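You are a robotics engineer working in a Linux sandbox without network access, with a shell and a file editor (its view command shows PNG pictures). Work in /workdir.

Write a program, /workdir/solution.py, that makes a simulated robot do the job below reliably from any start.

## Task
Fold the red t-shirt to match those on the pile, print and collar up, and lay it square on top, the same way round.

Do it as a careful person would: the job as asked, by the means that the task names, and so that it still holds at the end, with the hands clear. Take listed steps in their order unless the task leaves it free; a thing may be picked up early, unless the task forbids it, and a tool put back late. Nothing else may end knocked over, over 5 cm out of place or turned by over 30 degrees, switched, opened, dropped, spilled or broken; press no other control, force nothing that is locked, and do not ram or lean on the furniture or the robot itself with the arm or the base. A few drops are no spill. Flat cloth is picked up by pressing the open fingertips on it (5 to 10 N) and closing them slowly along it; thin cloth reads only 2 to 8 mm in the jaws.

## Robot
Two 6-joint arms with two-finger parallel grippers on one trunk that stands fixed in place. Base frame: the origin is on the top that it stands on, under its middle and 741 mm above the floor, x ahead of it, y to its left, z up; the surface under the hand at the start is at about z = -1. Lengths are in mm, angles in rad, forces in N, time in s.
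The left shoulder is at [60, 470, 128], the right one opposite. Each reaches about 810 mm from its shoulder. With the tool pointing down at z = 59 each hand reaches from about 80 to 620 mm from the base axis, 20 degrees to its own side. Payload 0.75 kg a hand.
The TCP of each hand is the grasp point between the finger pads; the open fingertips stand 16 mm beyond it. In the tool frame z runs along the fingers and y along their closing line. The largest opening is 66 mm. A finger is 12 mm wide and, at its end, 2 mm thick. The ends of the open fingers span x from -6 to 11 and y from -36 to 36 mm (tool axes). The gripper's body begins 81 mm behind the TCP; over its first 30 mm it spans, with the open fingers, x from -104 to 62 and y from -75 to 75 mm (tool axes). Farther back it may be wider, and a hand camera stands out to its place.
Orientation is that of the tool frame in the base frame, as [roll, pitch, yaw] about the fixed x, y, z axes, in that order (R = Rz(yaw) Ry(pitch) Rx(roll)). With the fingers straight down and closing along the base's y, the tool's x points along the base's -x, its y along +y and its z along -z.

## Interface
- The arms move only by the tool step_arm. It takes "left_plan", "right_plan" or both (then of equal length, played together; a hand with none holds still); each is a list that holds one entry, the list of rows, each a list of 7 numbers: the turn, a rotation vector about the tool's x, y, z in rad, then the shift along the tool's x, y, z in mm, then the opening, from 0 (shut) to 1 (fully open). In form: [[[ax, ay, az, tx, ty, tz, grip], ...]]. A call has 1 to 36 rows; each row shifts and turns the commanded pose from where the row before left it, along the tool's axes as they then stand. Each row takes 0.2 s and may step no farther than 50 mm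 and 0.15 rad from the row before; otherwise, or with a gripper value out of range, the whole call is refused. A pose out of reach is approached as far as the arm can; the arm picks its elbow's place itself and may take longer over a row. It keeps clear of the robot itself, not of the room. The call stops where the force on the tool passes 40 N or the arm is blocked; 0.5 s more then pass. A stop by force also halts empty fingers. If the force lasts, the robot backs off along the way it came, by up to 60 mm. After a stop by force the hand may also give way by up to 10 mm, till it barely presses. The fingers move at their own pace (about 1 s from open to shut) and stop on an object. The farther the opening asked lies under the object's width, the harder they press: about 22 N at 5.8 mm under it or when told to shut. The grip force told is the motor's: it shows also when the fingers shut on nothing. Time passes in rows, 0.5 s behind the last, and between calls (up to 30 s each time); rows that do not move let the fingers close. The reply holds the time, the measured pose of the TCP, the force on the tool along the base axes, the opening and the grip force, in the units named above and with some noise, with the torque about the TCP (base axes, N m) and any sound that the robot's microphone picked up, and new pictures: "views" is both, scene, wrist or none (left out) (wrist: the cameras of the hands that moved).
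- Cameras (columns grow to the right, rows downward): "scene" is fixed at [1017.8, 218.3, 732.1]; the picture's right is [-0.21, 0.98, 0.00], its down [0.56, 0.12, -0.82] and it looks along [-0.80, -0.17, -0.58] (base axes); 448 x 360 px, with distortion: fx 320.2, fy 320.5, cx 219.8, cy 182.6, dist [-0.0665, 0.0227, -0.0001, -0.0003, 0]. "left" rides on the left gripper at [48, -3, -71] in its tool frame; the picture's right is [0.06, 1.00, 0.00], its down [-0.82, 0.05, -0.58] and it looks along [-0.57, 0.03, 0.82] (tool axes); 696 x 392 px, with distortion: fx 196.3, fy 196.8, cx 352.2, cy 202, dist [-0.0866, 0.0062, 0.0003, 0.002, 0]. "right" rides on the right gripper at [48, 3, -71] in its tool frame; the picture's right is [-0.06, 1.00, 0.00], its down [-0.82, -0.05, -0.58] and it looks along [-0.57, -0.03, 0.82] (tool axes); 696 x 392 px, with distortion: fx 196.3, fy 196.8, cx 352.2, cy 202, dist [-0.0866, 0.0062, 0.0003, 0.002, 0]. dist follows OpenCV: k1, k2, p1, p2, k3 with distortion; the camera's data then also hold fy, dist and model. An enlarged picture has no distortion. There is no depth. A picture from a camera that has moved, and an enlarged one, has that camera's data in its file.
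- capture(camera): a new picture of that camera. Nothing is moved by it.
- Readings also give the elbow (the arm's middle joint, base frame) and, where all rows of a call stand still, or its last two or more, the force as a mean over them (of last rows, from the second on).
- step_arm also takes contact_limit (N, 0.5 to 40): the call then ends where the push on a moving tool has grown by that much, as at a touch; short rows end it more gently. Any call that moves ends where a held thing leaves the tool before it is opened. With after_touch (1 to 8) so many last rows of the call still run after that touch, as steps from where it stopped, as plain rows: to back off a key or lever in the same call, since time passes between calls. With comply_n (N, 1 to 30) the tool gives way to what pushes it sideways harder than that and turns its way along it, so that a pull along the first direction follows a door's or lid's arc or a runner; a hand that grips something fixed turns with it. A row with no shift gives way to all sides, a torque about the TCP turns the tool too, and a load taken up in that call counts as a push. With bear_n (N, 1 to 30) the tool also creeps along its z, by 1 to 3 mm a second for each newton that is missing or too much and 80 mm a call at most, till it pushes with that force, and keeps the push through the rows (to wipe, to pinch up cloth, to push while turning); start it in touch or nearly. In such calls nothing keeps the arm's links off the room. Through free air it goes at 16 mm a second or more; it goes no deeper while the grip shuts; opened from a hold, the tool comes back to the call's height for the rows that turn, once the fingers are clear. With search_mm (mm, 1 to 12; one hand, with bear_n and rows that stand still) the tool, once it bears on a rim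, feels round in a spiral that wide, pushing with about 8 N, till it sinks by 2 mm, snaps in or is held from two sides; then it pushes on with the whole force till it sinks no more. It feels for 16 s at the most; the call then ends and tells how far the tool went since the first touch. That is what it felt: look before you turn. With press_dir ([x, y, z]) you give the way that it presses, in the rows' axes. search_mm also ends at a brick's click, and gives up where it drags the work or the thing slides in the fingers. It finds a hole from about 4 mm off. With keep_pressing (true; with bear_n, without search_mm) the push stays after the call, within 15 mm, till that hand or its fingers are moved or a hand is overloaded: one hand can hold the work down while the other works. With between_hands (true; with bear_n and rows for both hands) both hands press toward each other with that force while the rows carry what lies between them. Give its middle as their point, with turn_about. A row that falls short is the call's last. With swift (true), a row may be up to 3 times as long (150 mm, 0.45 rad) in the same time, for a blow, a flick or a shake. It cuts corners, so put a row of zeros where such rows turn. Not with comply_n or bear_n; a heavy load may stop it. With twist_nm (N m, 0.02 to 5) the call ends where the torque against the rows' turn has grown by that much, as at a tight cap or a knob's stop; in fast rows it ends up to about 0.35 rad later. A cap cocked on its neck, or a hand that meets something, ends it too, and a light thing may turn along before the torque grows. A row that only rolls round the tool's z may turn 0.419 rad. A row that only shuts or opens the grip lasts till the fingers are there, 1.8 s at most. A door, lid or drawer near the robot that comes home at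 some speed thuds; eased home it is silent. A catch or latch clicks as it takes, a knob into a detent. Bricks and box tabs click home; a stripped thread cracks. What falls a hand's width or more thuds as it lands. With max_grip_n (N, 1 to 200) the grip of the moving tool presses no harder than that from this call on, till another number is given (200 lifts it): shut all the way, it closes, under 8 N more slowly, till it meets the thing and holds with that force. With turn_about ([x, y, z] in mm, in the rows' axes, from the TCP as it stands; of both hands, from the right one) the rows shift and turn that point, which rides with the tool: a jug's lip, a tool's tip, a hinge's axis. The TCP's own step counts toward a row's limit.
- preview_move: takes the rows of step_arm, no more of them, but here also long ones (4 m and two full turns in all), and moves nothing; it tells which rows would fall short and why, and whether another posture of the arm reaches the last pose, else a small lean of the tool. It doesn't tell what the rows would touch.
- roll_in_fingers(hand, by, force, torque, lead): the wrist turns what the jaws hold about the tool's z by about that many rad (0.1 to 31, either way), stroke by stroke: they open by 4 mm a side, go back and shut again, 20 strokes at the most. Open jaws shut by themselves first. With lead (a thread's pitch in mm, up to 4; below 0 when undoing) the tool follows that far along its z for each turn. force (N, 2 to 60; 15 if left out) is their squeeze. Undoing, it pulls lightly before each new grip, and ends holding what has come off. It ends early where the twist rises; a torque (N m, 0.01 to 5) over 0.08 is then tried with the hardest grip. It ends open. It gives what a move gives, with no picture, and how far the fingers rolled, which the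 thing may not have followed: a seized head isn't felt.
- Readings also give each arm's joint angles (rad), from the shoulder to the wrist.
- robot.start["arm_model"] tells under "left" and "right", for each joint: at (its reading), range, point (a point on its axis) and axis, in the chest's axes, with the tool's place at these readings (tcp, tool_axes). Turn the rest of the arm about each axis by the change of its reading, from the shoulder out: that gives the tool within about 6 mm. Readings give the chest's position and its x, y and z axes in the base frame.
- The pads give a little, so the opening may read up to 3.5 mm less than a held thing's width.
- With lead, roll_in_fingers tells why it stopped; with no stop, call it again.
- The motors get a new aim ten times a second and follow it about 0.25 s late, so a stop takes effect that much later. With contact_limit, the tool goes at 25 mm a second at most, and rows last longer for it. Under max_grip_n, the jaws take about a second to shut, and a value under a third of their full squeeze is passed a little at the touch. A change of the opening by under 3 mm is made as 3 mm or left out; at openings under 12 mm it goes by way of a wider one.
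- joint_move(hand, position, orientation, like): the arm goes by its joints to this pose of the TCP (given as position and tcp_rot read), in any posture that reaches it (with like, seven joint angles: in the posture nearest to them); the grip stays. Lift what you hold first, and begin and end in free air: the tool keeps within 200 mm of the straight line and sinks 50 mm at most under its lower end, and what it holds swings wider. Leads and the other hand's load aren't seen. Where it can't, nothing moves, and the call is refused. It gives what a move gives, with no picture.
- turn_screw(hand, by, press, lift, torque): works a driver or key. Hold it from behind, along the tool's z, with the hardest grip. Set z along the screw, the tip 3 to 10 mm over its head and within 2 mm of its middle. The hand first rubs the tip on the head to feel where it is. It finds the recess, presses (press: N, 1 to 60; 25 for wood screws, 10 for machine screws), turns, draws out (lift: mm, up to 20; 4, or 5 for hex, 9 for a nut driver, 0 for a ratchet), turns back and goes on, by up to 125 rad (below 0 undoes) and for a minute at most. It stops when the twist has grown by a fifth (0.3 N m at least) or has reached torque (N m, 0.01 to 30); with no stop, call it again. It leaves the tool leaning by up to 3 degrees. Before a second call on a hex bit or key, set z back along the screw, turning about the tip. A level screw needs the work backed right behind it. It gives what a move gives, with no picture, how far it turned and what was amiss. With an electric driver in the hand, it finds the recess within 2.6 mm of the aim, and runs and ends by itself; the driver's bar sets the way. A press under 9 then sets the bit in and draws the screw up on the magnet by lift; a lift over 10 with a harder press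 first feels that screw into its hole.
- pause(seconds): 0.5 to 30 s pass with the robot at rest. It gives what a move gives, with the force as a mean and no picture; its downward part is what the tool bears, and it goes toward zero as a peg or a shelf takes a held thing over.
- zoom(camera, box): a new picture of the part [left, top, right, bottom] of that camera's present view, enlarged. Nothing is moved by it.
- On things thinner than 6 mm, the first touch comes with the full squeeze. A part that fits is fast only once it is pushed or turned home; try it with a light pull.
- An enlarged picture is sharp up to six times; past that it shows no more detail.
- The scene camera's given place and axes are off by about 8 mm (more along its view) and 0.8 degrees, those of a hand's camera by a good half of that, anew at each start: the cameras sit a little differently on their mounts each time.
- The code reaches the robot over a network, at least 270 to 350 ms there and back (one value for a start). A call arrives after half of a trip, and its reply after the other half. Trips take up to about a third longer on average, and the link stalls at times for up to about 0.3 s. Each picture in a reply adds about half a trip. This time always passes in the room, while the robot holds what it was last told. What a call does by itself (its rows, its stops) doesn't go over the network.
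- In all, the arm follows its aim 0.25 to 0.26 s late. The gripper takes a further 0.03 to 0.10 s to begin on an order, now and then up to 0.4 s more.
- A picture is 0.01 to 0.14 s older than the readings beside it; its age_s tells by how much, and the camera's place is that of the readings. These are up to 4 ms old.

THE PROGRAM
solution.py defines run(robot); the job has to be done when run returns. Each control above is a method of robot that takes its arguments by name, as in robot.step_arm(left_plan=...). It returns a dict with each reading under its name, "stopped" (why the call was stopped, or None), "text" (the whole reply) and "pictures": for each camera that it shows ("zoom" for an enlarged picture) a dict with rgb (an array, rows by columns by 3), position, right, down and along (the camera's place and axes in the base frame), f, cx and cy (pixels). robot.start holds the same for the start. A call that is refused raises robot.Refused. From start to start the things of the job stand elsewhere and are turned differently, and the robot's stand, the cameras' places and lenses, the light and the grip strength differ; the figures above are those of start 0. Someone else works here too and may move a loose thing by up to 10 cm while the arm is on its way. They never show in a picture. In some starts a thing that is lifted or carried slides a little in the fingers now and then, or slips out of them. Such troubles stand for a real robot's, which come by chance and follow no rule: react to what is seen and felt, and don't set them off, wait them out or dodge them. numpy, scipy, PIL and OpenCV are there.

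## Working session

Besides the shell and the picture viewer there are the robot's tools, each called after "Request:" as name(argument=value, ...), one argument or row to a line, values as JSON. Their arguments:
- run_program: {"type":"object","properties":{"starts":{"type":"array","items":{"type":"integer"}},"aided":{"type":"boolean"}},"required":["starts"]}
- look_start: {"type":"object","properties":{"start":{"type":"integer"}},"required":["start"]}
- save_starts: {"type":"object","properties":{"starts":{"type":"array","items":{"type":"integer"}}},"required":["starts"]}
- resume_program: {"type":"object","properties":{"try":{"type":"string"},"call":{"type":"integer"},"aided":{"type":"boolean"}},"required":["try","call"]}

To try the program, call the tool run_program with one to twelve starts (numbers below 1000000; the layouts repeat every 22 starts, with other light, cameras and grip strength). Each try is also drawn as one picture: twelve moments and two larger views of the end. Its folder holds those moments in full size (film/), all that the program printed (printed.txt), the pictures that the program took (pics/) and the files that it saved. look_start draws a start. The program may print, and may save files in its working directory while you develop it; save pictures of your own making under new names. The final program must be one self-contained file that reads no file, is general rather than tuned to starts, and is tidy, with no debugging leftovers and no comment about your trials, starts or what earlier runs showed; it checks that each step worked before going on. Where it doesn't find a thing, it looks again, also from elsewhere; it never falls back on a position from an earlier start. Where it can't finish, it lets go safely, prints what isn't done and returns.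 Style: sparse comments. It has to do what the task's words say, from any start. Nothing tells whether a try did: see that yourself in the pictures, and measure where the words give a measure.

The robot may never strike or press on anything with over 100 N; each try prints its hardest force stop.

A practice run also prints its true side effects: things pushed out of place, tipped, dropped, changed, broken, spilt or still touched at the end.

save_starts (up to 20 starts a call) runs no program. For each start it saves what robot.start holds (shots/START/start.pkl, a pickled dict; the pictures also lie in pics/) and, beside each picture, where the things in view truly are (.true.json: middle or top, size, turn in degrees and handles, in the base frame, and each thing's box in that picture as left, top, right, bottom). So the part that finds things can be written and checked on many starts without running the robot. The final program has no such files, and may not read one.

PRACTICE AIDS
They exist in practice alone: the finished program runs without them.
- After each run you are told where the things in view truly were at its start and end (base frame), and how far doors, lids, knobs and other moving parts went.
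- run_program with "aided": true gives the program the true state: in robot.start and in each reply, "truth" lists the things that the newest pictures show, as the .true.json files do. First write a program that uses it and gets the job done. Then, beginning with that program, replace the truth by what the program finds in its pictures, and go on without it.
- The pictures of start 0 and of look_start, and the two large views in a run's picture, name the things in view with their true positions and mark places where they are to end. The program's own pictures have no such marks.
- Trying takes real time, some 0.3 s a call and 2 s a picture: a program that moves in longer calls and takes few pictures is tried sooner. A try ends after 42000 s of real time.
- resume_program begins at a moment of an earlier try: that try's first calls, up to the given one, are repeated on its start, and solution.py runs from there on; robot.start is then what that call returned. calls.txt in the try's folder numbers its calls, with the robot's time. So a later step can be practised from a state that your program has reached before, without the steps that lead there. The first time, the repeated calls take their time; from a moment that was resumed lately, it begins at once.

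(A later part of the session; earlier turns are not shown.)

View /workdir/pics/a.png

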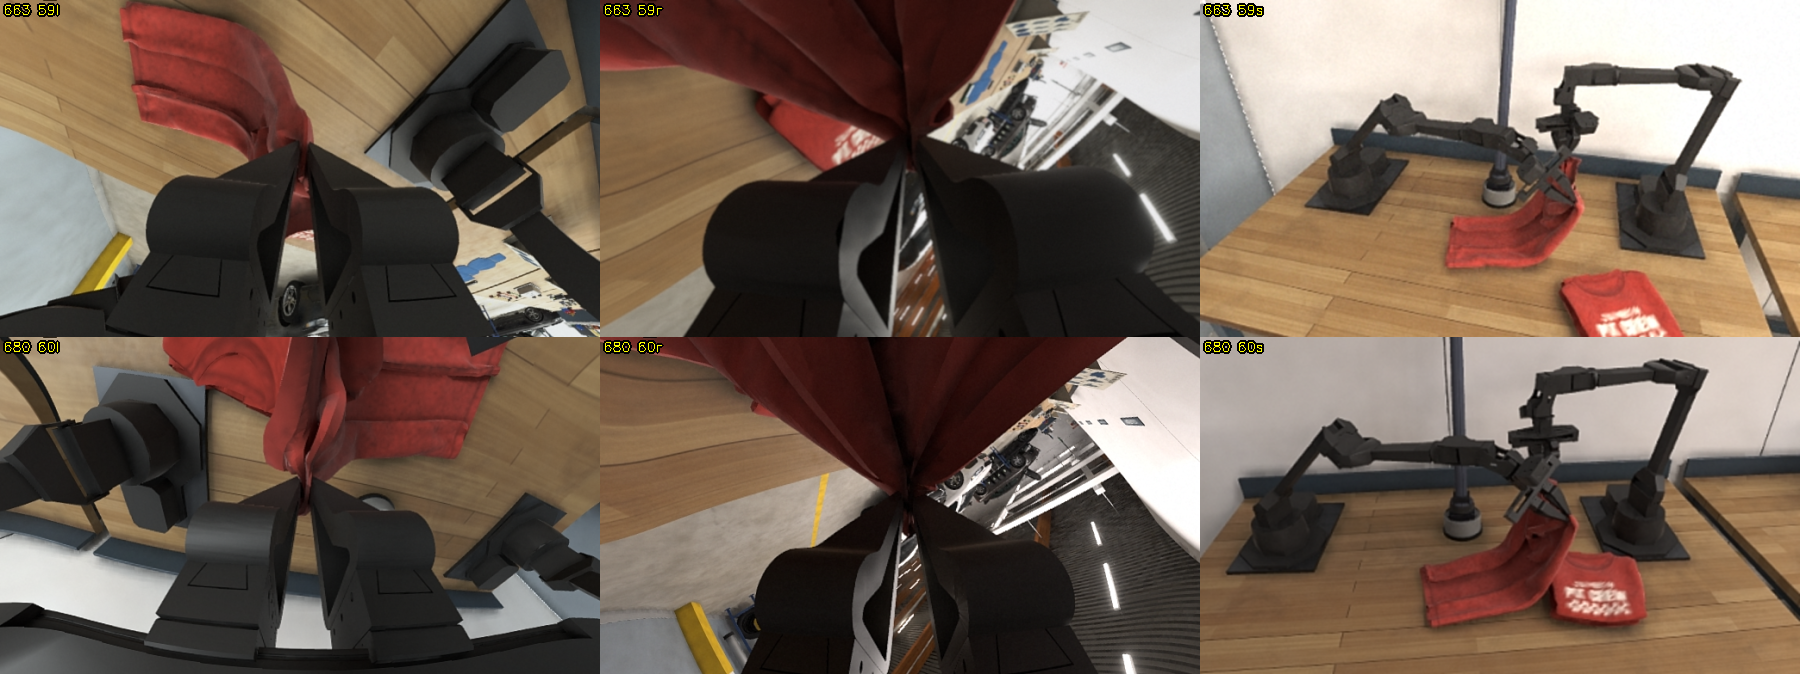

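```bash
cd /workdir && wc -l src/*.py && cat src/d_job.py
```

```text
  295 src/a_arm.py
  389 src/b_see.py
  319 src/c_work.py
  573 src/d_job.py
  138 src/z_dbg.py
 1714 total
# ---------------------------------------------------------------- the steps of the job

BODY_WIDTH, BODY_LENGTH = 335.0, 465.0
SLEEVE, SHOULDER_TIP, SHOULDER_SLOPE, PRINT_UP = 85.0, 397.0, 0.64, 314.0
COLLAR_LINE = np.r_[np.linspace([0, BODY_LENGTH - 10], [-200, BODY_LENGTH - 10], 5), [[-260, 410], [-330, 370]]]
RIM = np.array([p for p in itertools.product(np.linspace(-0.5, 0.5, 5), repeat=2) if 0.5 in np.abs(p)])
GYRATION = 90.0
MOST_STEPS = 30
VAR = {'taut': 28, 'jut': 98, 'flop': 45, 'hang': 148, 'pull': 55, 'narrow': 0.22, 'narrow_rise': 8, 'hem_in': 17, 'top_in': 10, 'drop': 17, 'ahead': 4}


def partly(yaws, grips, share):
    """The hands' yaws when they have made only a share of their turns."""
    return {h: yaws[h] - (1 - share) * grip.turn for h, grip in grips.items()}


class Job(Bench):
    """Shakes the shirt out, spreads it, folds both sides in, folds it in half and stacks it."""

    def __init__(self, robot):
        super().__init__(robot)
        self.collar_way = None
        self.folds = self.turns = 0
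        self.leniency = 1.0
        self.shaken_by, self.failed_pushes = [], []
        self.flaw = None

    @property
    def hands(self):
        """The hand on the pile's side, and the other one."""
        return HANDS if self.pile.centre[1] > 0 else HANDS[::-1]

    @property
    def strip_width(self):
        return self.pile.width + 3

    @property
    def flap(self):
        """How much of each side is folded in; a soft crease takes up a little more."""
        return (BODY_WIDTH - self.strip_width) / 2 - 4

    @property
    def print_area(self):
        return area((self.ink > 0.4) & self.mask)

    def take(self, grips, *legs, **limits):
        """Pinches the cloth, unless the arms could not carry it along the legs."""
        states = self.plan(grips, *legs, **limits)
        if states:
            self.pinch(states, grips)
            self.collar_way, self.folds = None, 0
        return bool(states)

    def handle(self, grips, *legs, **release):
        if not self.take(grips, *legs):
            return False
        for leg in legs:
            self.carry(*leg(self.yaws))
        self.let_go(**release)
        return True

    def tip_pairs(self):
        """Pairs of tips for the left and right hand. Sleeves and hem corners lie far apart and away from the print."""
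        ink = sum(cloth_map(self.views, self.level + z)[1] for z in (10, 25, 40)) * morph(self.mask, cv2.MORPH_DILATE, 10)
        near_print = cv2.GaussianBlur(ink, (0, 0), 45 / CELL)
        near_print /= near_print.max() + 1e-3
        to_collar = np.zeros(2) if self.collar_way is None else heading(self.collar_way)

        def merit(pair):
            left, right = pair
            apart = left[0] - right[0]
            spent = any(np.linalg.norm(tip[0] - p) < 80 for tip in pair for p in self.shaken_by[:1])
            return (np.linalg.norm(apart) + 20 * unit(apart)[1] + (left[0] + right[0]) @ to_collar - 400 * spent
                    - 300 * (left[2] + right[2]) - 200 * sample(near_print, [left[0], right[0]]).sum())

        pairs = [p for p in itertools.permutations(tips(self.mask), 2) if unit(p[0][0] - p[1][0])[1] > -0.3]
        dbg("pairs", [(round(merit(p)), p[0][0].round().tolist(), p[1][0].round().tolist()) for p in sorted(pairs, key=merit, reverse=True)[:3]])  #D
        return [dict(zip(HANDS, p)) for p in sorted(pairs, key=merit, reverse=True)]

    def find_place(self, angles, handed, resting, border, reaches):
        """The frame that keeps resting points on the table, a border off the pile and (hand, point, least, most) in reach."""
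        origins = GRID[::3, ::3].reshape(-1, 2)
        origins = origins[(origins[:, 0] > 60) & (abs(origins[:, 1]) < 480)]
        options = []
        for angle in angles:
            frame = Flank([0, 0], angle, handed)
            cost = 3 * np.maximum(15 - self.table_room(origins[:, None] + frame.place(resting)).min(axis=1), 0)
            if len(border):
                cost += np.maximum(45 - self.pile.distance(origins[:, None] + frame.place(border)).min(axis=1), 0) ** 2 / 100
            for hand, point, least, most in reaches:
                points = origins + frame.place(point)
                distance = reach(hand, points)
                cost += ((distance - distance.clip(least, most)) ** 2 + self.cramped(hand, points) ** 2) / 40
                cost += 0.03 * abs(distance - distance.clip(least + 60, most - 80))
            options.append(Flank(origins[cost.argmin()], angle, handed))
            options[-1].cost = cost.min() + 15 * abs(angle - np.mean(angles))
        return min(options, key=lambda frame: frame.cost)

    def lane(self, length, span, farthest, border, grips):
        """A place to lay the shirt out, away from the robot, so that the hands get at the next (hand, point) grips."""
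        inner, outer = self.hands
        reaches = [(h, [way * span / 2, up], least, most) for h, way in ((inner, 1), (outer, -1))
                   for up, least, most in ((-20, 190, 680), (length - BITE, 230, farthest))]
        resting = [[-60, 0], [60, 0], [-150, length - 5], [150, length - 5]]
        return self.find_place(-SIDE[inner] * np.radians(np.arange(-5, 56, 5)), SIDE[inner], resting,
                               [*border, [0, 0], [0, length / 2]], reaches + [(h, p, 245, 660) for h, p in grips])

    def across(self, lane, up, z, span, yaws, tilt=0.0):
        """A stop with the hands across a lane. Tilt lowers the one on the pile's side."""
        return self.holding({h: (*lane.place([half * np.cos(tilt), up]), z - half * np.sin(tilt))
                             for h, half in zip(self.hands, (span / 2, -span / 2))}, yaws, spread=0.65 * abs(tilt))

    def laying(self, lane, span, length, yaws):
        """Stops that lay a shirt that hangs at full length along a lane, with a pleat if the lane is short."""
        hang, pleat, ahead = BODY_LENGTH - BITE + 14, (BODY_LENGTH - length) / 2, length - 100
        return [self.across(lane, up, z, span, yaws) | {"step": step} for up, z, step in (
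            (-35, hang + 14, 12), (30, hang - 25, 14), (90, hang - 85, 25), (ahead, hang - ahead, 46),
            (ahead - pleat, hang - ahead - pleat, 46), (length - BITE, 12, 46))]

    def shake_out(self, pair, folded):
        """Lifts the shirt by two tips, holds one above the other so that it unrolls, and lays it down."""
        lane = self.lane(320, 435, 725, np.linspace([175, -40], [240, 310], 5), zip(self.hands, ([150, 0], [-150, 0])))
        aloft = Flank([320, -210 * lane.handed], 0, lane.handed)
        grips = {h: TipGrip(tip, wrap(lane.angle + SIDE[h] * np.pi / 2 - angle_of(tip[1]))) for h, tip in pair.items()}
        span = min(np.linalg.norm(grips["left"].point - grips["right"].point), 420)

        def lift(yaws):
            return [self.across(aloft, 0, 200, span, yaws), self.across(aloft, 0, 320, span, yaws, min(span / 580, 0.5))]

        def stretch(yaws):
            return [self.across(aloft, 0, 320, 425, yaws, 0.5) | {"step": 5}]

        def lay(yaws, wide=435):
            return [self.across(aloft, 0, 380, wide - 15, yaws, wide / 435)] + [self.across(lane, up, z, wide, yaws) for up, z in (
                (100, 450), (-20, 400), (-20, 330), (300, 50), (315, 30), (290, 12))]

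        dbg("shake_out", lane.corner, np.degrees(lane.angle).round(), round(lane.cost), round(span))  #D
        if not self.take(grips, lift, stretch, lay, dearest=4 if folded else 2):
            return False
        self.carry(*lift(self.yaws))
        taut = self.arms.run(stretch(self.yaws), contact_limit=25)
        self.check_held(None)
        wide = np.linalg.norm((self.arms.measured("left") - self.arms.measured("right"))[:3]) - 10 if taut else 435
        stops = lay(self.yaws, wide)
        if taut:
            longer = [stops[0], self.across(lane, 0, 480, wide, self.yaws), *self.laying(lane, wide, 335, self.yaws)]
            stops = longer if self.arms.is_free(longer) else stops
        self.carry(*stops)

        # Should this not have opened the shirt, the next shake spares the tip that was held longer, or else thicker.
        ends = sorted(HANDS, reverse=True,
                      key=lambda h: (any(np.linalg.norm(pair[h][0] - p) < 80 for p in self.shaken_by), self.arms.width(h)))
        self.shaken_by = [self.arms.state[h][:2] for h in ends]
        self.let_go()
        return True

    def spread_out(self, flank):
        """Hangs the shirt up by its hem, so that the shoulders fall open, and lays it out."""
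        inner, outer = self.hands
        span = min(flank.width, BODY_WIDTH + 10) - 2 * BITE
        lanes = {length: self.lane(length, span, 660, [[170, 25], [210, 140], [160, 240], [160, length]],
                                   [(inner, [115, 35]), (outer, [130, length - 15])])
                 for length in (330, 360, 390, BODY_LENGTH)}
        length, lane = min(lanes.items(), key=lambda item: item[1].cost - 0.25 * item[0])
        corners = sorted((edge_near(self.mask, flank.place([out, 0])) for out in (-BITE, BITE - flank.width)),
                         key=lambda p: p @ heading(lane.angle - np.pi / 2))
        grips = {h: EdgeGrip(p + BITE * flank.up, -flank.up, unit(p - q)) for h, p, q in zip(HANDS, corners, corners[::-1])}
        grips["left"].turn = grips["right"].turn = turn = wrap(lane.angle + np.pi / 2 - angle_of(corners[0] - corners[1]))

        def lift(yaws):
            start = np.mean(corners, axis=0) + 100 * flank.up
            return [self.across(Flank(start + share * (lane.corner - start), lane.angle - (1 - share) * turn, lane.handed),
                                0, z, span, partly(yaws, grips, share)) for share, z in ((0, 250), (0.3, 440), (0.7, 490), (1, 480))]

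        dbg("spread_out", lane.corner, np.degrees(lane.angle).round(), length, round(lane.cost), round(span))  #D
        if not self.handle(grips, lift, lambda yaws: self.laying(lane, span, length, yaws),
                           brush=dict.fromkeys(HANDS, 40 * lane.up), narrow=HANDS):
            return False
        self.collar_way, self.turns, self.shaken_by = lane.angle + np.pi, 0, []
        return True

    def draw_in(self, pair):
        """Draws the shirt by one of two tips, so that they come to lie side by side between the arms."""
        spots = GRID[::4, ::4].reshape(-1, 2)
        crowded = 5 * np.maximum(50 - self.room(spots), 0)
        half = np.linalg.norm(pair["left"][0] - pair["right"][0]) / 2
        ahead = 310 + 0.5 * (310 - np.mean([tip[0][0] for tip in pair.values()]))
        goals = {h: spots[np.argmin(np.linalg.norm(spots - [ahead, half * SIDE[h] - 70 * SIDE[self.hands[0]]], axis=1) + crowded)]
                 for h in HANDS}
        middle = GRID[self.mask].mean(axis=0)
        for end in sorted(HANDS, key=lambda h: -np.linalg.norm(goals[h] - middle)):
            tip, goal = pair[end], goals[end]
            hand = min(HANDS, key=lambda h: abs(reach(h, tip[0]) - 380))
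            grip = TipGrip(tip, np.clip(wrap(angle_of(goal - middle) - angle_of(tip[1])), -1, 1))
            dbg("draw_in", tip[0], goal)  #D
            if np.linalg.norm(goal - tip[0]) > 70 and self.handle(
                    {hand: grip}, lambda yaws: [self.holding({hand: (*goal, z)}, yaws, step=35) for z in (35, 10)]):
                return True
        return False

    def folding_place(self):
        """Where the near crease should lie for folding: collar toward the pile, all later grips within reach."""
        sleeve_hand, hem_hand = self.hands
        side, seam = SIDE[sleeve_hand], self.flap - BODY_WIDTH
        resting = [[0, 0], [0, BODY_LENGTH - 25], [seam + 15, 15], [seam - SLEEVE + 35, 340]]
        reaches = [(hem_hand, [0, 0], 190, 600), (sleeve_hand, [15, BODY_LENGTH - 50], 245, 600),
                   (hem_hand, [seam + 15, BITE], 245, 600), (sleeve_hand, [seam - SLEEVE + 25, 335], 0, 660),
                   (hem_hand, [15 - self.strip_width, BODY_LENGTH - 25], 0, 570), (sleeve_hand, [-15, 280], 0, 600)]
        return self.find_place(side * np.radians(np.arange(86, 111, 4)), side, resting, COLLAR_LINE, reaches)

    def turn_over(self, flank):
        """Hangs the shirt up by a line along one side, and lays it toward the robot with its other face up.

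        What lies beyond that line falls to the upper side, so a shirt that lay print up gets its first fold this way.
        """
        sleeve_hand, hem_hand = self.hands
        goal, print_up = self.folding_place(), self.print_area > 1500
        upper, inset, hem_inset = flank, BITE, BITE
        if print_up:
            chest, inset, hem_inset = print_frame(self.ink, self.mask, flank.angle), self.flap - VAR['top_in'], self.flap - VAR['hem_in']
            upper = Flank(chest.place([-flank.handed * BODY_WIDTH / 2, -PRINT_UP]), chest.angle, flank.handed)
        out, up = upper.own(GRID[self.mask]).T
        line = min(-inset, out[up > 0.8 * up.max()].max() - 20)
        top, usual = up[abs(out - line) < 3].max(), SHOULDER_TIP + SHOULDER_SLOPE * inset
        grips = {hem_hand: EdgeGrip(edge_near(self.mask, flank.place([-hem_inset, 0])) + BITE * flank.up, -flank.up),
                 sleeve_hand: EdgeGrip(upper.place([line, top - BITE - 3]), upper.way(heading(1.27)), bite=BITE + 2)}
        held = {hem_hand: BITE - 10, sleeve_hand: np.clip(top - 6, usual - 15, 440) - BITE - 13 + VAR['taut']}
        start, mean = np.mean([g.point for g in grips.values()], axis=0) - 100 * flank.out, np.mean(list(held.values()))
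        angle = angle_of(grips[sleeve_hand].point - grips[hem_hand].point)
        grips["left"].turn = grips["right"].turn = turn = wrap(goal.angle - angle)
        body = BODY_WIDTH - inset
        drop = body + SLEEVE

        def lift(yaws):
            stops = []
            for share, z in ((0, 180), (0.25, drop - 60), (0.5, drop + 25), (0.75, drop + 35), (1, drop + 35)):
                frame = Flank(start + share * (goal.place([-200, mean]) - start), angle + share * turn, goal.handed)
                points = {h: frame.place([0, (u - mean) * min(0.94 + share / 8, 1)]) for h, u in held.items()}
                ahead = max(150 - min(p[0] for p in points.values()), 0)
                stops.append(self.holding({h: (p[0] + ahead, p[1], z) for h, p in points.items()}, partly(yaws, grips, share)))
            return stops

        def lay(yaws):
            return [self.holding({h: (*goal.place([-away, u]), z) for h, u in held.items()}, yaws, step=step)
                    for away, z, step in ((drop + pull, drop + 35, 30), (drop + pull, drop + 12, 8), (body + pull, body, 22),
                                          (85, 80, 35), (0, 16, 25))]

        for pull in (VAR['pull'], 20, -20) if print_up else (-20, -60):
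            dbg("turn_over", round(line), goal.corner, np.degrees(goal.angle).round(), round(goal.cost), pull, round(top), round(usual))  #D
< truncated lines 257-321 >
...(self.pictures(), self.level + 8)[0]]).T
        near_hem, end, aside = (abs(across - shift / 2) < strip.width / 2 + 35) & (abs(up - hem - draw) < 90), hem + draw, shift
        if area(near_hem) > 3000:
            end = np.percentile(up[near_hem], 4)
            sides = np.percentile(across[near_hem & (up < end + 50)], [2, 98])
            aside = sides.mean() - np.mean(near_first) if abs(np.ptp(sides) - strip.width) < 30 else shift
        dbg("hem end", hem + draw, end, aside)  #D
        dbg_map("drawn", self.pictures(), self.level + 8, [cloth_map(self.pictures(), self.level + 8)[0]], [strip.place([[-120, end], [120, end]])])  #D
        self.carry(*lay(self.yaws, end, aside))
        self.let_go(dict.fromkeys(HANDS, -VAR['flop'] * strip.up))
        self.collar_way, self.folds = strip.angle + np.pi, 3
        return True

    def stack(self, packet):
        """Lifts the folded shirt by both sides of its open end, and lays it on the pile fold first."""
        pile, bite = self.pile, 38
        collar = np.percentile(packet.own(GRID[self.mask])[:, 1], 99.5)
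        line = VAR['hang'] - packet.length / 2
        sides = dict(zip(HANDS, sorted(self.sides_at(packet, line), key=lambda a: -a * pile.across[1])))
        grips = {h: LayerGrip(packet.place([a - np.sign(a) * bite, line]), np.sign(a) * packet.across, bite=bite, leeway=0.3)
                 for h, a in sides.items()}
        grips["left"].turn = grips["right"].turn = turn = wrap(pile.angle - packet.angle)
        half = (np.ptp(list(sides.values())) + pile.width) / 4 - 21
        held = {h: np.array([np.sign(a) * half, 0]) for h, a in sides.items()}
        top, hang = pile.height - self.level + 5, line + packet.length / 2
        end = line - (collar - packet.length / 2) / 2 + VAR['ahead']
        first = end - hang - 15

        def over(frame, up, z, yaws, pitch=0.0, step=30):
            return self.holding({h: (*frame.place(p + [0, up]), z) for h, p in held.items()},
                                yaws, pitch * frame.up, LayerGrip.tilt, step=step)

        def lift(yaws):
            start = packet.place([0, line - 0.5 * hang])
            return [over(Box(start + share * (pile.place([0, first]) - start), packet.angle + share * turn), 0,
                         top + hang + 30, partly(yaws, grips, share)) for share in np.linspace(0, 1, 5)]

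        def touch(yaws):
            return [over(pile, up, top + z, yaws, pitch) for up, z, pitch in (
                (first, hang + 5, 0), (end - 75, 100, 0.5), (end - 22, 58, 0.5))]

        def lay(yaws):
            return [over(pile, end + 4, top + VAR['drop'] + 10, yaws, 0.5, 15), over(pile, end, top + VAR['drop'], yaws, 0.2, 15)]

        dbg("stack", packet.centre, packet.angle, packet.width, packet.length, turn, sides, round(hang), round(end))  #D
        if not self.take(grips, lift, touch, lay):
            return False
        for h in HANDS:
            held[h] += packet.own(packet.centre + self.misses[h])
        dbg("held", held)  #D
        for leg in (lift, touch, lay):
            self.carry(*leg(self.yaws))
        self.carry({h: shifted(self.arms.state[h], self.arms.lag(h).clip([-8, -8, 0], 8)) for h in HANDS})
        self.let_go({h: 28 * np.sign(a) * pile.across for h, a in sides.items()})
        self.stacked, self.mask = True, np.zeros_like(self.mask)
        return True

    def awkwardness(self, pile):
        """By how much a pile misses the zone in which both hands can lay a shirt on it."""
        misses = []
        for h in HANDS:
            across = SIDE[h] * np.sign(pile.across[1]) * (pile.width / 2 - 30)
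            spots = pile.place([[across, -pile.length / 2 - 25], [across, pile.length / 2 - 50]])
            misses += [reach(h, spots) - reach(h, spots).clip([230, 190], [735, 680]), self.cramped(h, spots)]
        return np.linalg.norm(misses)

    def intrusion(self, pile):
        """How far a pile reaches into the middle of the table, which is needed for folding."""
        return max(160 - (pile.place(RIM * [pile.width, pile.length])[:, 1] * SIDE[self.hands[0]]).min(), 0)

    def slides(self):
        """Arcs along which a push on one side moves the pile, as (effort, its poses, that side, the push's slant)."""
        pile = self.pile
        for face, slant, distance, turn in itertools.product(range(4), np.linspace(-0.3, 0.3, 5), range(15, 340, 15),
                                                             np.linspace(-0.9, 0.9, 19)):
            way = pile.angle + (face - 1) * np.pi / 2 + slant
            if GYRATION ** 2 * abs(turn) / distance + 110 * abs(slant) < (78, 62)[face % 2]:
                yield 0.1 * distance + 15 * abs(turn) + 20 * abs(slant), [
                    Box(pile.centre + distance * k * np.sinc(turn * k / 2 / np.pi) * heading(way + turn * k / 2),
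                        pile.angle + turn * k, pile.width, pile.length) for k in np.linspace(0, 1, 5)]

    def pushing(self, poses):
        """Stops at which the open fingertips of one hand push a box through its poses, or None."""
        first, way = poses[0], poses[2].own(poses[3].centre) - poses[2].own(poses[1].centre)
        inward = heading(np.round(angle_of(way) / np.pi * 2) * np.pi / 2)
        beside = GYRATION ** 2 * (poses[3].angle - poses[1].angle) * np.array([way[1], -way[0]]) / (way @ way)
        place = beside - way * (abs(inward) @ [first.width, first.length] / 2 + 5 + beside @ inward) / (way @ inward)
        if any(np.linalg.norm(first.place(place) - spot) < 25 for spot in self.failed_pushes):
            return None
        for lean, hand, run_up in itertools.product((0.5 if self.stacked else 0.35, 0.3, 0.2, 0.6, 0.1), self.hands, (45, 28)):
            steps = [(first, run_up + 10, 90), (first, run_up, 10), *((p, 0, 10) for p in poses),
                     (poses[-1], 20, 14), (poses[-1], 30, 90)]
            ahead = bearing(hand, poses[2].place(place))
            yaw = ahead + wrap(angle_of(poses[2].place(inward) - poses[2].centre) + np.pi - ahead)
            states = [np.array([*p.place(place - back * inward), self.floor + z, yaw + p.angle - poses[2].angle,
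                                *lean * (p.place(inward) - p.centre), 1]) for p, back, z in steps]
            if all(inverse(hand, s, 1) is not None for s in states[1:-1]):
                states = [reaching(hand, s[:3], s[3], 1, s[4:6]) for s in states]
                if all(arm_balls(hand, s, self.fixed) is not None for s in states):
                    return [{hand: s} for s in states]
        return None

    def shove(self, cost, both_ways=True):
        """Slides the pile to where cost is least, and from where it can be slid back. Returns False if no push helps."""
        keep_off = depth_in(self.mask)

        def crowding(poses):
            points = np.concatenate([p.place(RIM * [p.width, p.length]) for p in poses])
            return max(25 - self.table_room(points).min(), 0) + max(35 + sample(keep_off, points).max(), 0)

        present = cost(self.pile)
        options = [(cost(poses[-1]) + effort + 3 * crowding(poses[2:]), poses)
                   for effort, poses in self.slides() if cost(poses[-1]) < present - 18]
        for _, poses in sorted(options, key=lambda o: o[0])[:300]:
            stops = self.pushing(poses)
            if stops and sample(keep_off, [s[:2] for stop in stops for s in stop.values()]).max() < -45 and (
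                    not both_ways or self.pushing(poses[::-1])):
                dbg("shove", stops[2], round(present), round(cost(poses[-1])), poses[-1].centre.round(), np.degrees(poses[-1].angle).round())  #D
                self.arms.travel({h: self.aside(h) for h in HANDS} | stops[0], views="both")
                self.check_unmoved(self.pictures())
                push = [stop | {"step": 22} for stop in stops[1:]]
                self.failed_pushes += [s[:2] for s in stops[2].values()]
                if self.arms.would_fall_short(push):
                    dbg("PREVIEW short")  #D
                    continue
                self.arms.move(*push)
                self.failed_pushes.pop()
                self.set_pile(lost := self.pile.carried_to(poses[-1]))
                self.look(poses[-1].centre)
                if self.pile is lost:
                    raise Setback("the pile is not where it was pushed")
                return True
        return False

    def shove_until(self, cost, enough, **options):
        for _ in range(4):
            if cost(self.pile) < enough or not self.shove(cost, **options):
                break

    def clear_folding_place(self):
        if self.intrusion(self.pile) > 45:
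            self.shove(lambda pile: self.intrusion(pile) + 0.6 * self.awkwardness(pile))

    def misplacement(self, pile):
        return np.hypot(np.linalg.norm(pile.centre - self.home.centre), 100 * wrap(pile.angle - self.home.angle))

    def inspect(self):
        """Checks the shirt on the pile. One that lies badly is taken off again, as long as patience lasts."""
        self.flaw = "the shirt on the pile could not be checked"
        self.look(self.pile.centre, track_pile=False)
        pile = self.pile
        top = folded_top(self.views, self.cloth & (pile.distance(GRID) < 80), self.level, angle=pile.angle)
        dbg_map("end", self.views, pile.height + 20, [], [pile])  #D
        if top is None:
            self.flaw = "the shirt on the pile shows no print"
        else:
            low, high = np.percentile(pile.own(GRID[top.mask]), [0.3, 99.7], axis=0)
            beyond = np.array([-low, high]) - [pile.width / 2, pile.length / 2]
            dbg("TOP", pile.own(top.centre).round(), round(top.width), round(top.length), np.degrees(wrap(top.angle - pile.angle)).round(), top.height - self.level, (pile.own(top.print) - pile.own(pile.print)).round(), beyond.T.ravel().round())  #D
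            square = -28 < beyond.min() and beyond.max() < 28 and abs(wrap(top.angle - pile.angle)) < 0.22
            self.flaw = None if square else "the shirt does not lie square on the pile"
        if self.flaw and self.leniency < 2:
            self.leniency += 0.25
            ways = {h: SIDE[h] * np.sign(pile.across[1]) for h in HANDS}
            shoulders = {h: (pile.place([way * (pile.width / 2 - 30), pile.length / 2 - 40]), unit(way * pile.across + pile.up))
                         for h, way in ways.items()}
            self.stacked = False
            self.stacked = not self.shake_out(shoulders, True)
        if self.stacked and top:
            pile.height, pile.mask = top.height, top.mask
            self.set_pile(pile)

    def is_tidy(self, box, far):
        """Whether the folds made so far came out as they should."""
        if self.folds == 1:
            misses = [(far.width + self.flap - BODY_WIDTH) / 24, (far.length - BODY_LENGTH) / 35] if far.whole else [np.inf]
        else:
            length = BODY_LENGTH - 5 if self.folds == 2 else self.pile.length + 24
            misses = [(box.width - self.strip_width) / 24, (box.length - length) / 29,
                      box.distance(outline(self.mask)).max() / 32, (area(self.mask) / (box.width * box.length) - 1) / 0.09]
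        if self.folds < 3:
            misses.append(self.print_area / 600)
        elif self.print_area > 6000:
            misses.append(box.own(GRID[(self.ink > 0.4) & self.mask].mean(axis=0))[0] / 30)
        else:
            return False
        dbg("tidy", self.folds, np.round(misses, 2))  #D
        return np.abs(misses).max() < self.leniency

    def fold_on(self):
        """Makes the next fold. Turning the shirt over undoes an untidy one. Returns False if neither is possible."""
        box = fit_box(self.mask, self.collar_way)
        far = flank_of(self.mask, box, -SIDE[self.hands[0]])
        dbg("box", self.folds, box.centre.round(), np.degrees(box.angle).round(), round(box.width), round(box.length), "ink", self.print_area, "far", {k: np.round(v * 1.0, 2).tolist() for k, v in vars(far).items() if k in "corner angle width length whole"})  #D
        if self.folds and not self.is_tidy(box, far):
            self.leniency += 0.25
        elif self.folds == 1 and self.fold_side(far):
            return True
        elif self.folds == 2 and any(self.fold_in_half(box, hands, shift)
                                     for hands in (self.hands, self.hands[::-1]) for shift in (0, 25, 50)):
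            return True
        elif self.folds == 3:
            self.shove_until(self.awkwardness, 30)
            if self.stack(fit_box(self.mask, box.angle)):
                self.inspect()
                return True
        patience = 6 if self.print_area > 1500 else 3
        return box.length > BODY_LENGTH - 120 and self.turns < patience and self.turn_over(far)

    def next_step(self):
        """Does what the shirt's present shape calls for."""
        if not self.mask.any():
            self.interpret(self.tour(SURVEY + OVERVIEW))
        if not self.mask.any():
            raise Setback("no shirt in view")
        if self.folds < 3:
            self.clear_folding_place()
        if self.collar_way is not None:
            done = self.fold_on()
        else:
            done = any(self.spread_out(flank) for flank in flanks(self.mask) if flank.doubt < 25 or self.shaken_by)
        if not done and not any(self.shake_out(pair, self.folds > 0) or self.draw_in(pair) for pair in self.tip_pairs()[:4]):
            raise Setback("the shirt is out of reach")

    def attempt(self, action, *arguments, **options):
        """Whether an action went through. If not, the hands are emptied."""
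        try:
            action(*arguments, **options)
        except (Setback, ValueError, IndexError) as setback:
            print(f"Setback: {setback}.")
            dbg("SETBACK", traceback.format_exc() if not isinstance(setback, Setback) else setback)  #D
            if not isinstance(setback, Setback):
                self.collar_way, self.folds = None, 0
            self.put_down()
            return False
        return True


def run(robot):
    job = Job(robot)
    dbg_job(job)  #D
    if not any(job.attempt(job.survey, ahead) for ahead in (0, 40, 80)):
        print("Not done: the shirt and the pile were not both found.")
        return
    for _ in range(MOST_STEPS):
        job.attempt(job.next_step)
        if job.stacked:
            break
        job.attempt(job.look) or job.attempt(job.look)
        if dbg_enough(job): break  #D
    for _ in range(3):
        if job.attempt(job.shove_until, job.misplacement, 27, both_ways=False):
            break
        job.attempt(job.look)
    job.attempt(job.arms.travel, {h: job.aside(h) for h in HANDS})
    dbg_end(job)  #D

    undone = [job.flaw if job.stacked else "the shirt does not lie folded on the pile",
              job.misplacement(job.pile) > 50 and "the pile is not back in its place"]
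    print("Not done: " + "; ".join(filter(None, undone)) + "." if any(undone) else "The shirt lies folded on the pile.")
```

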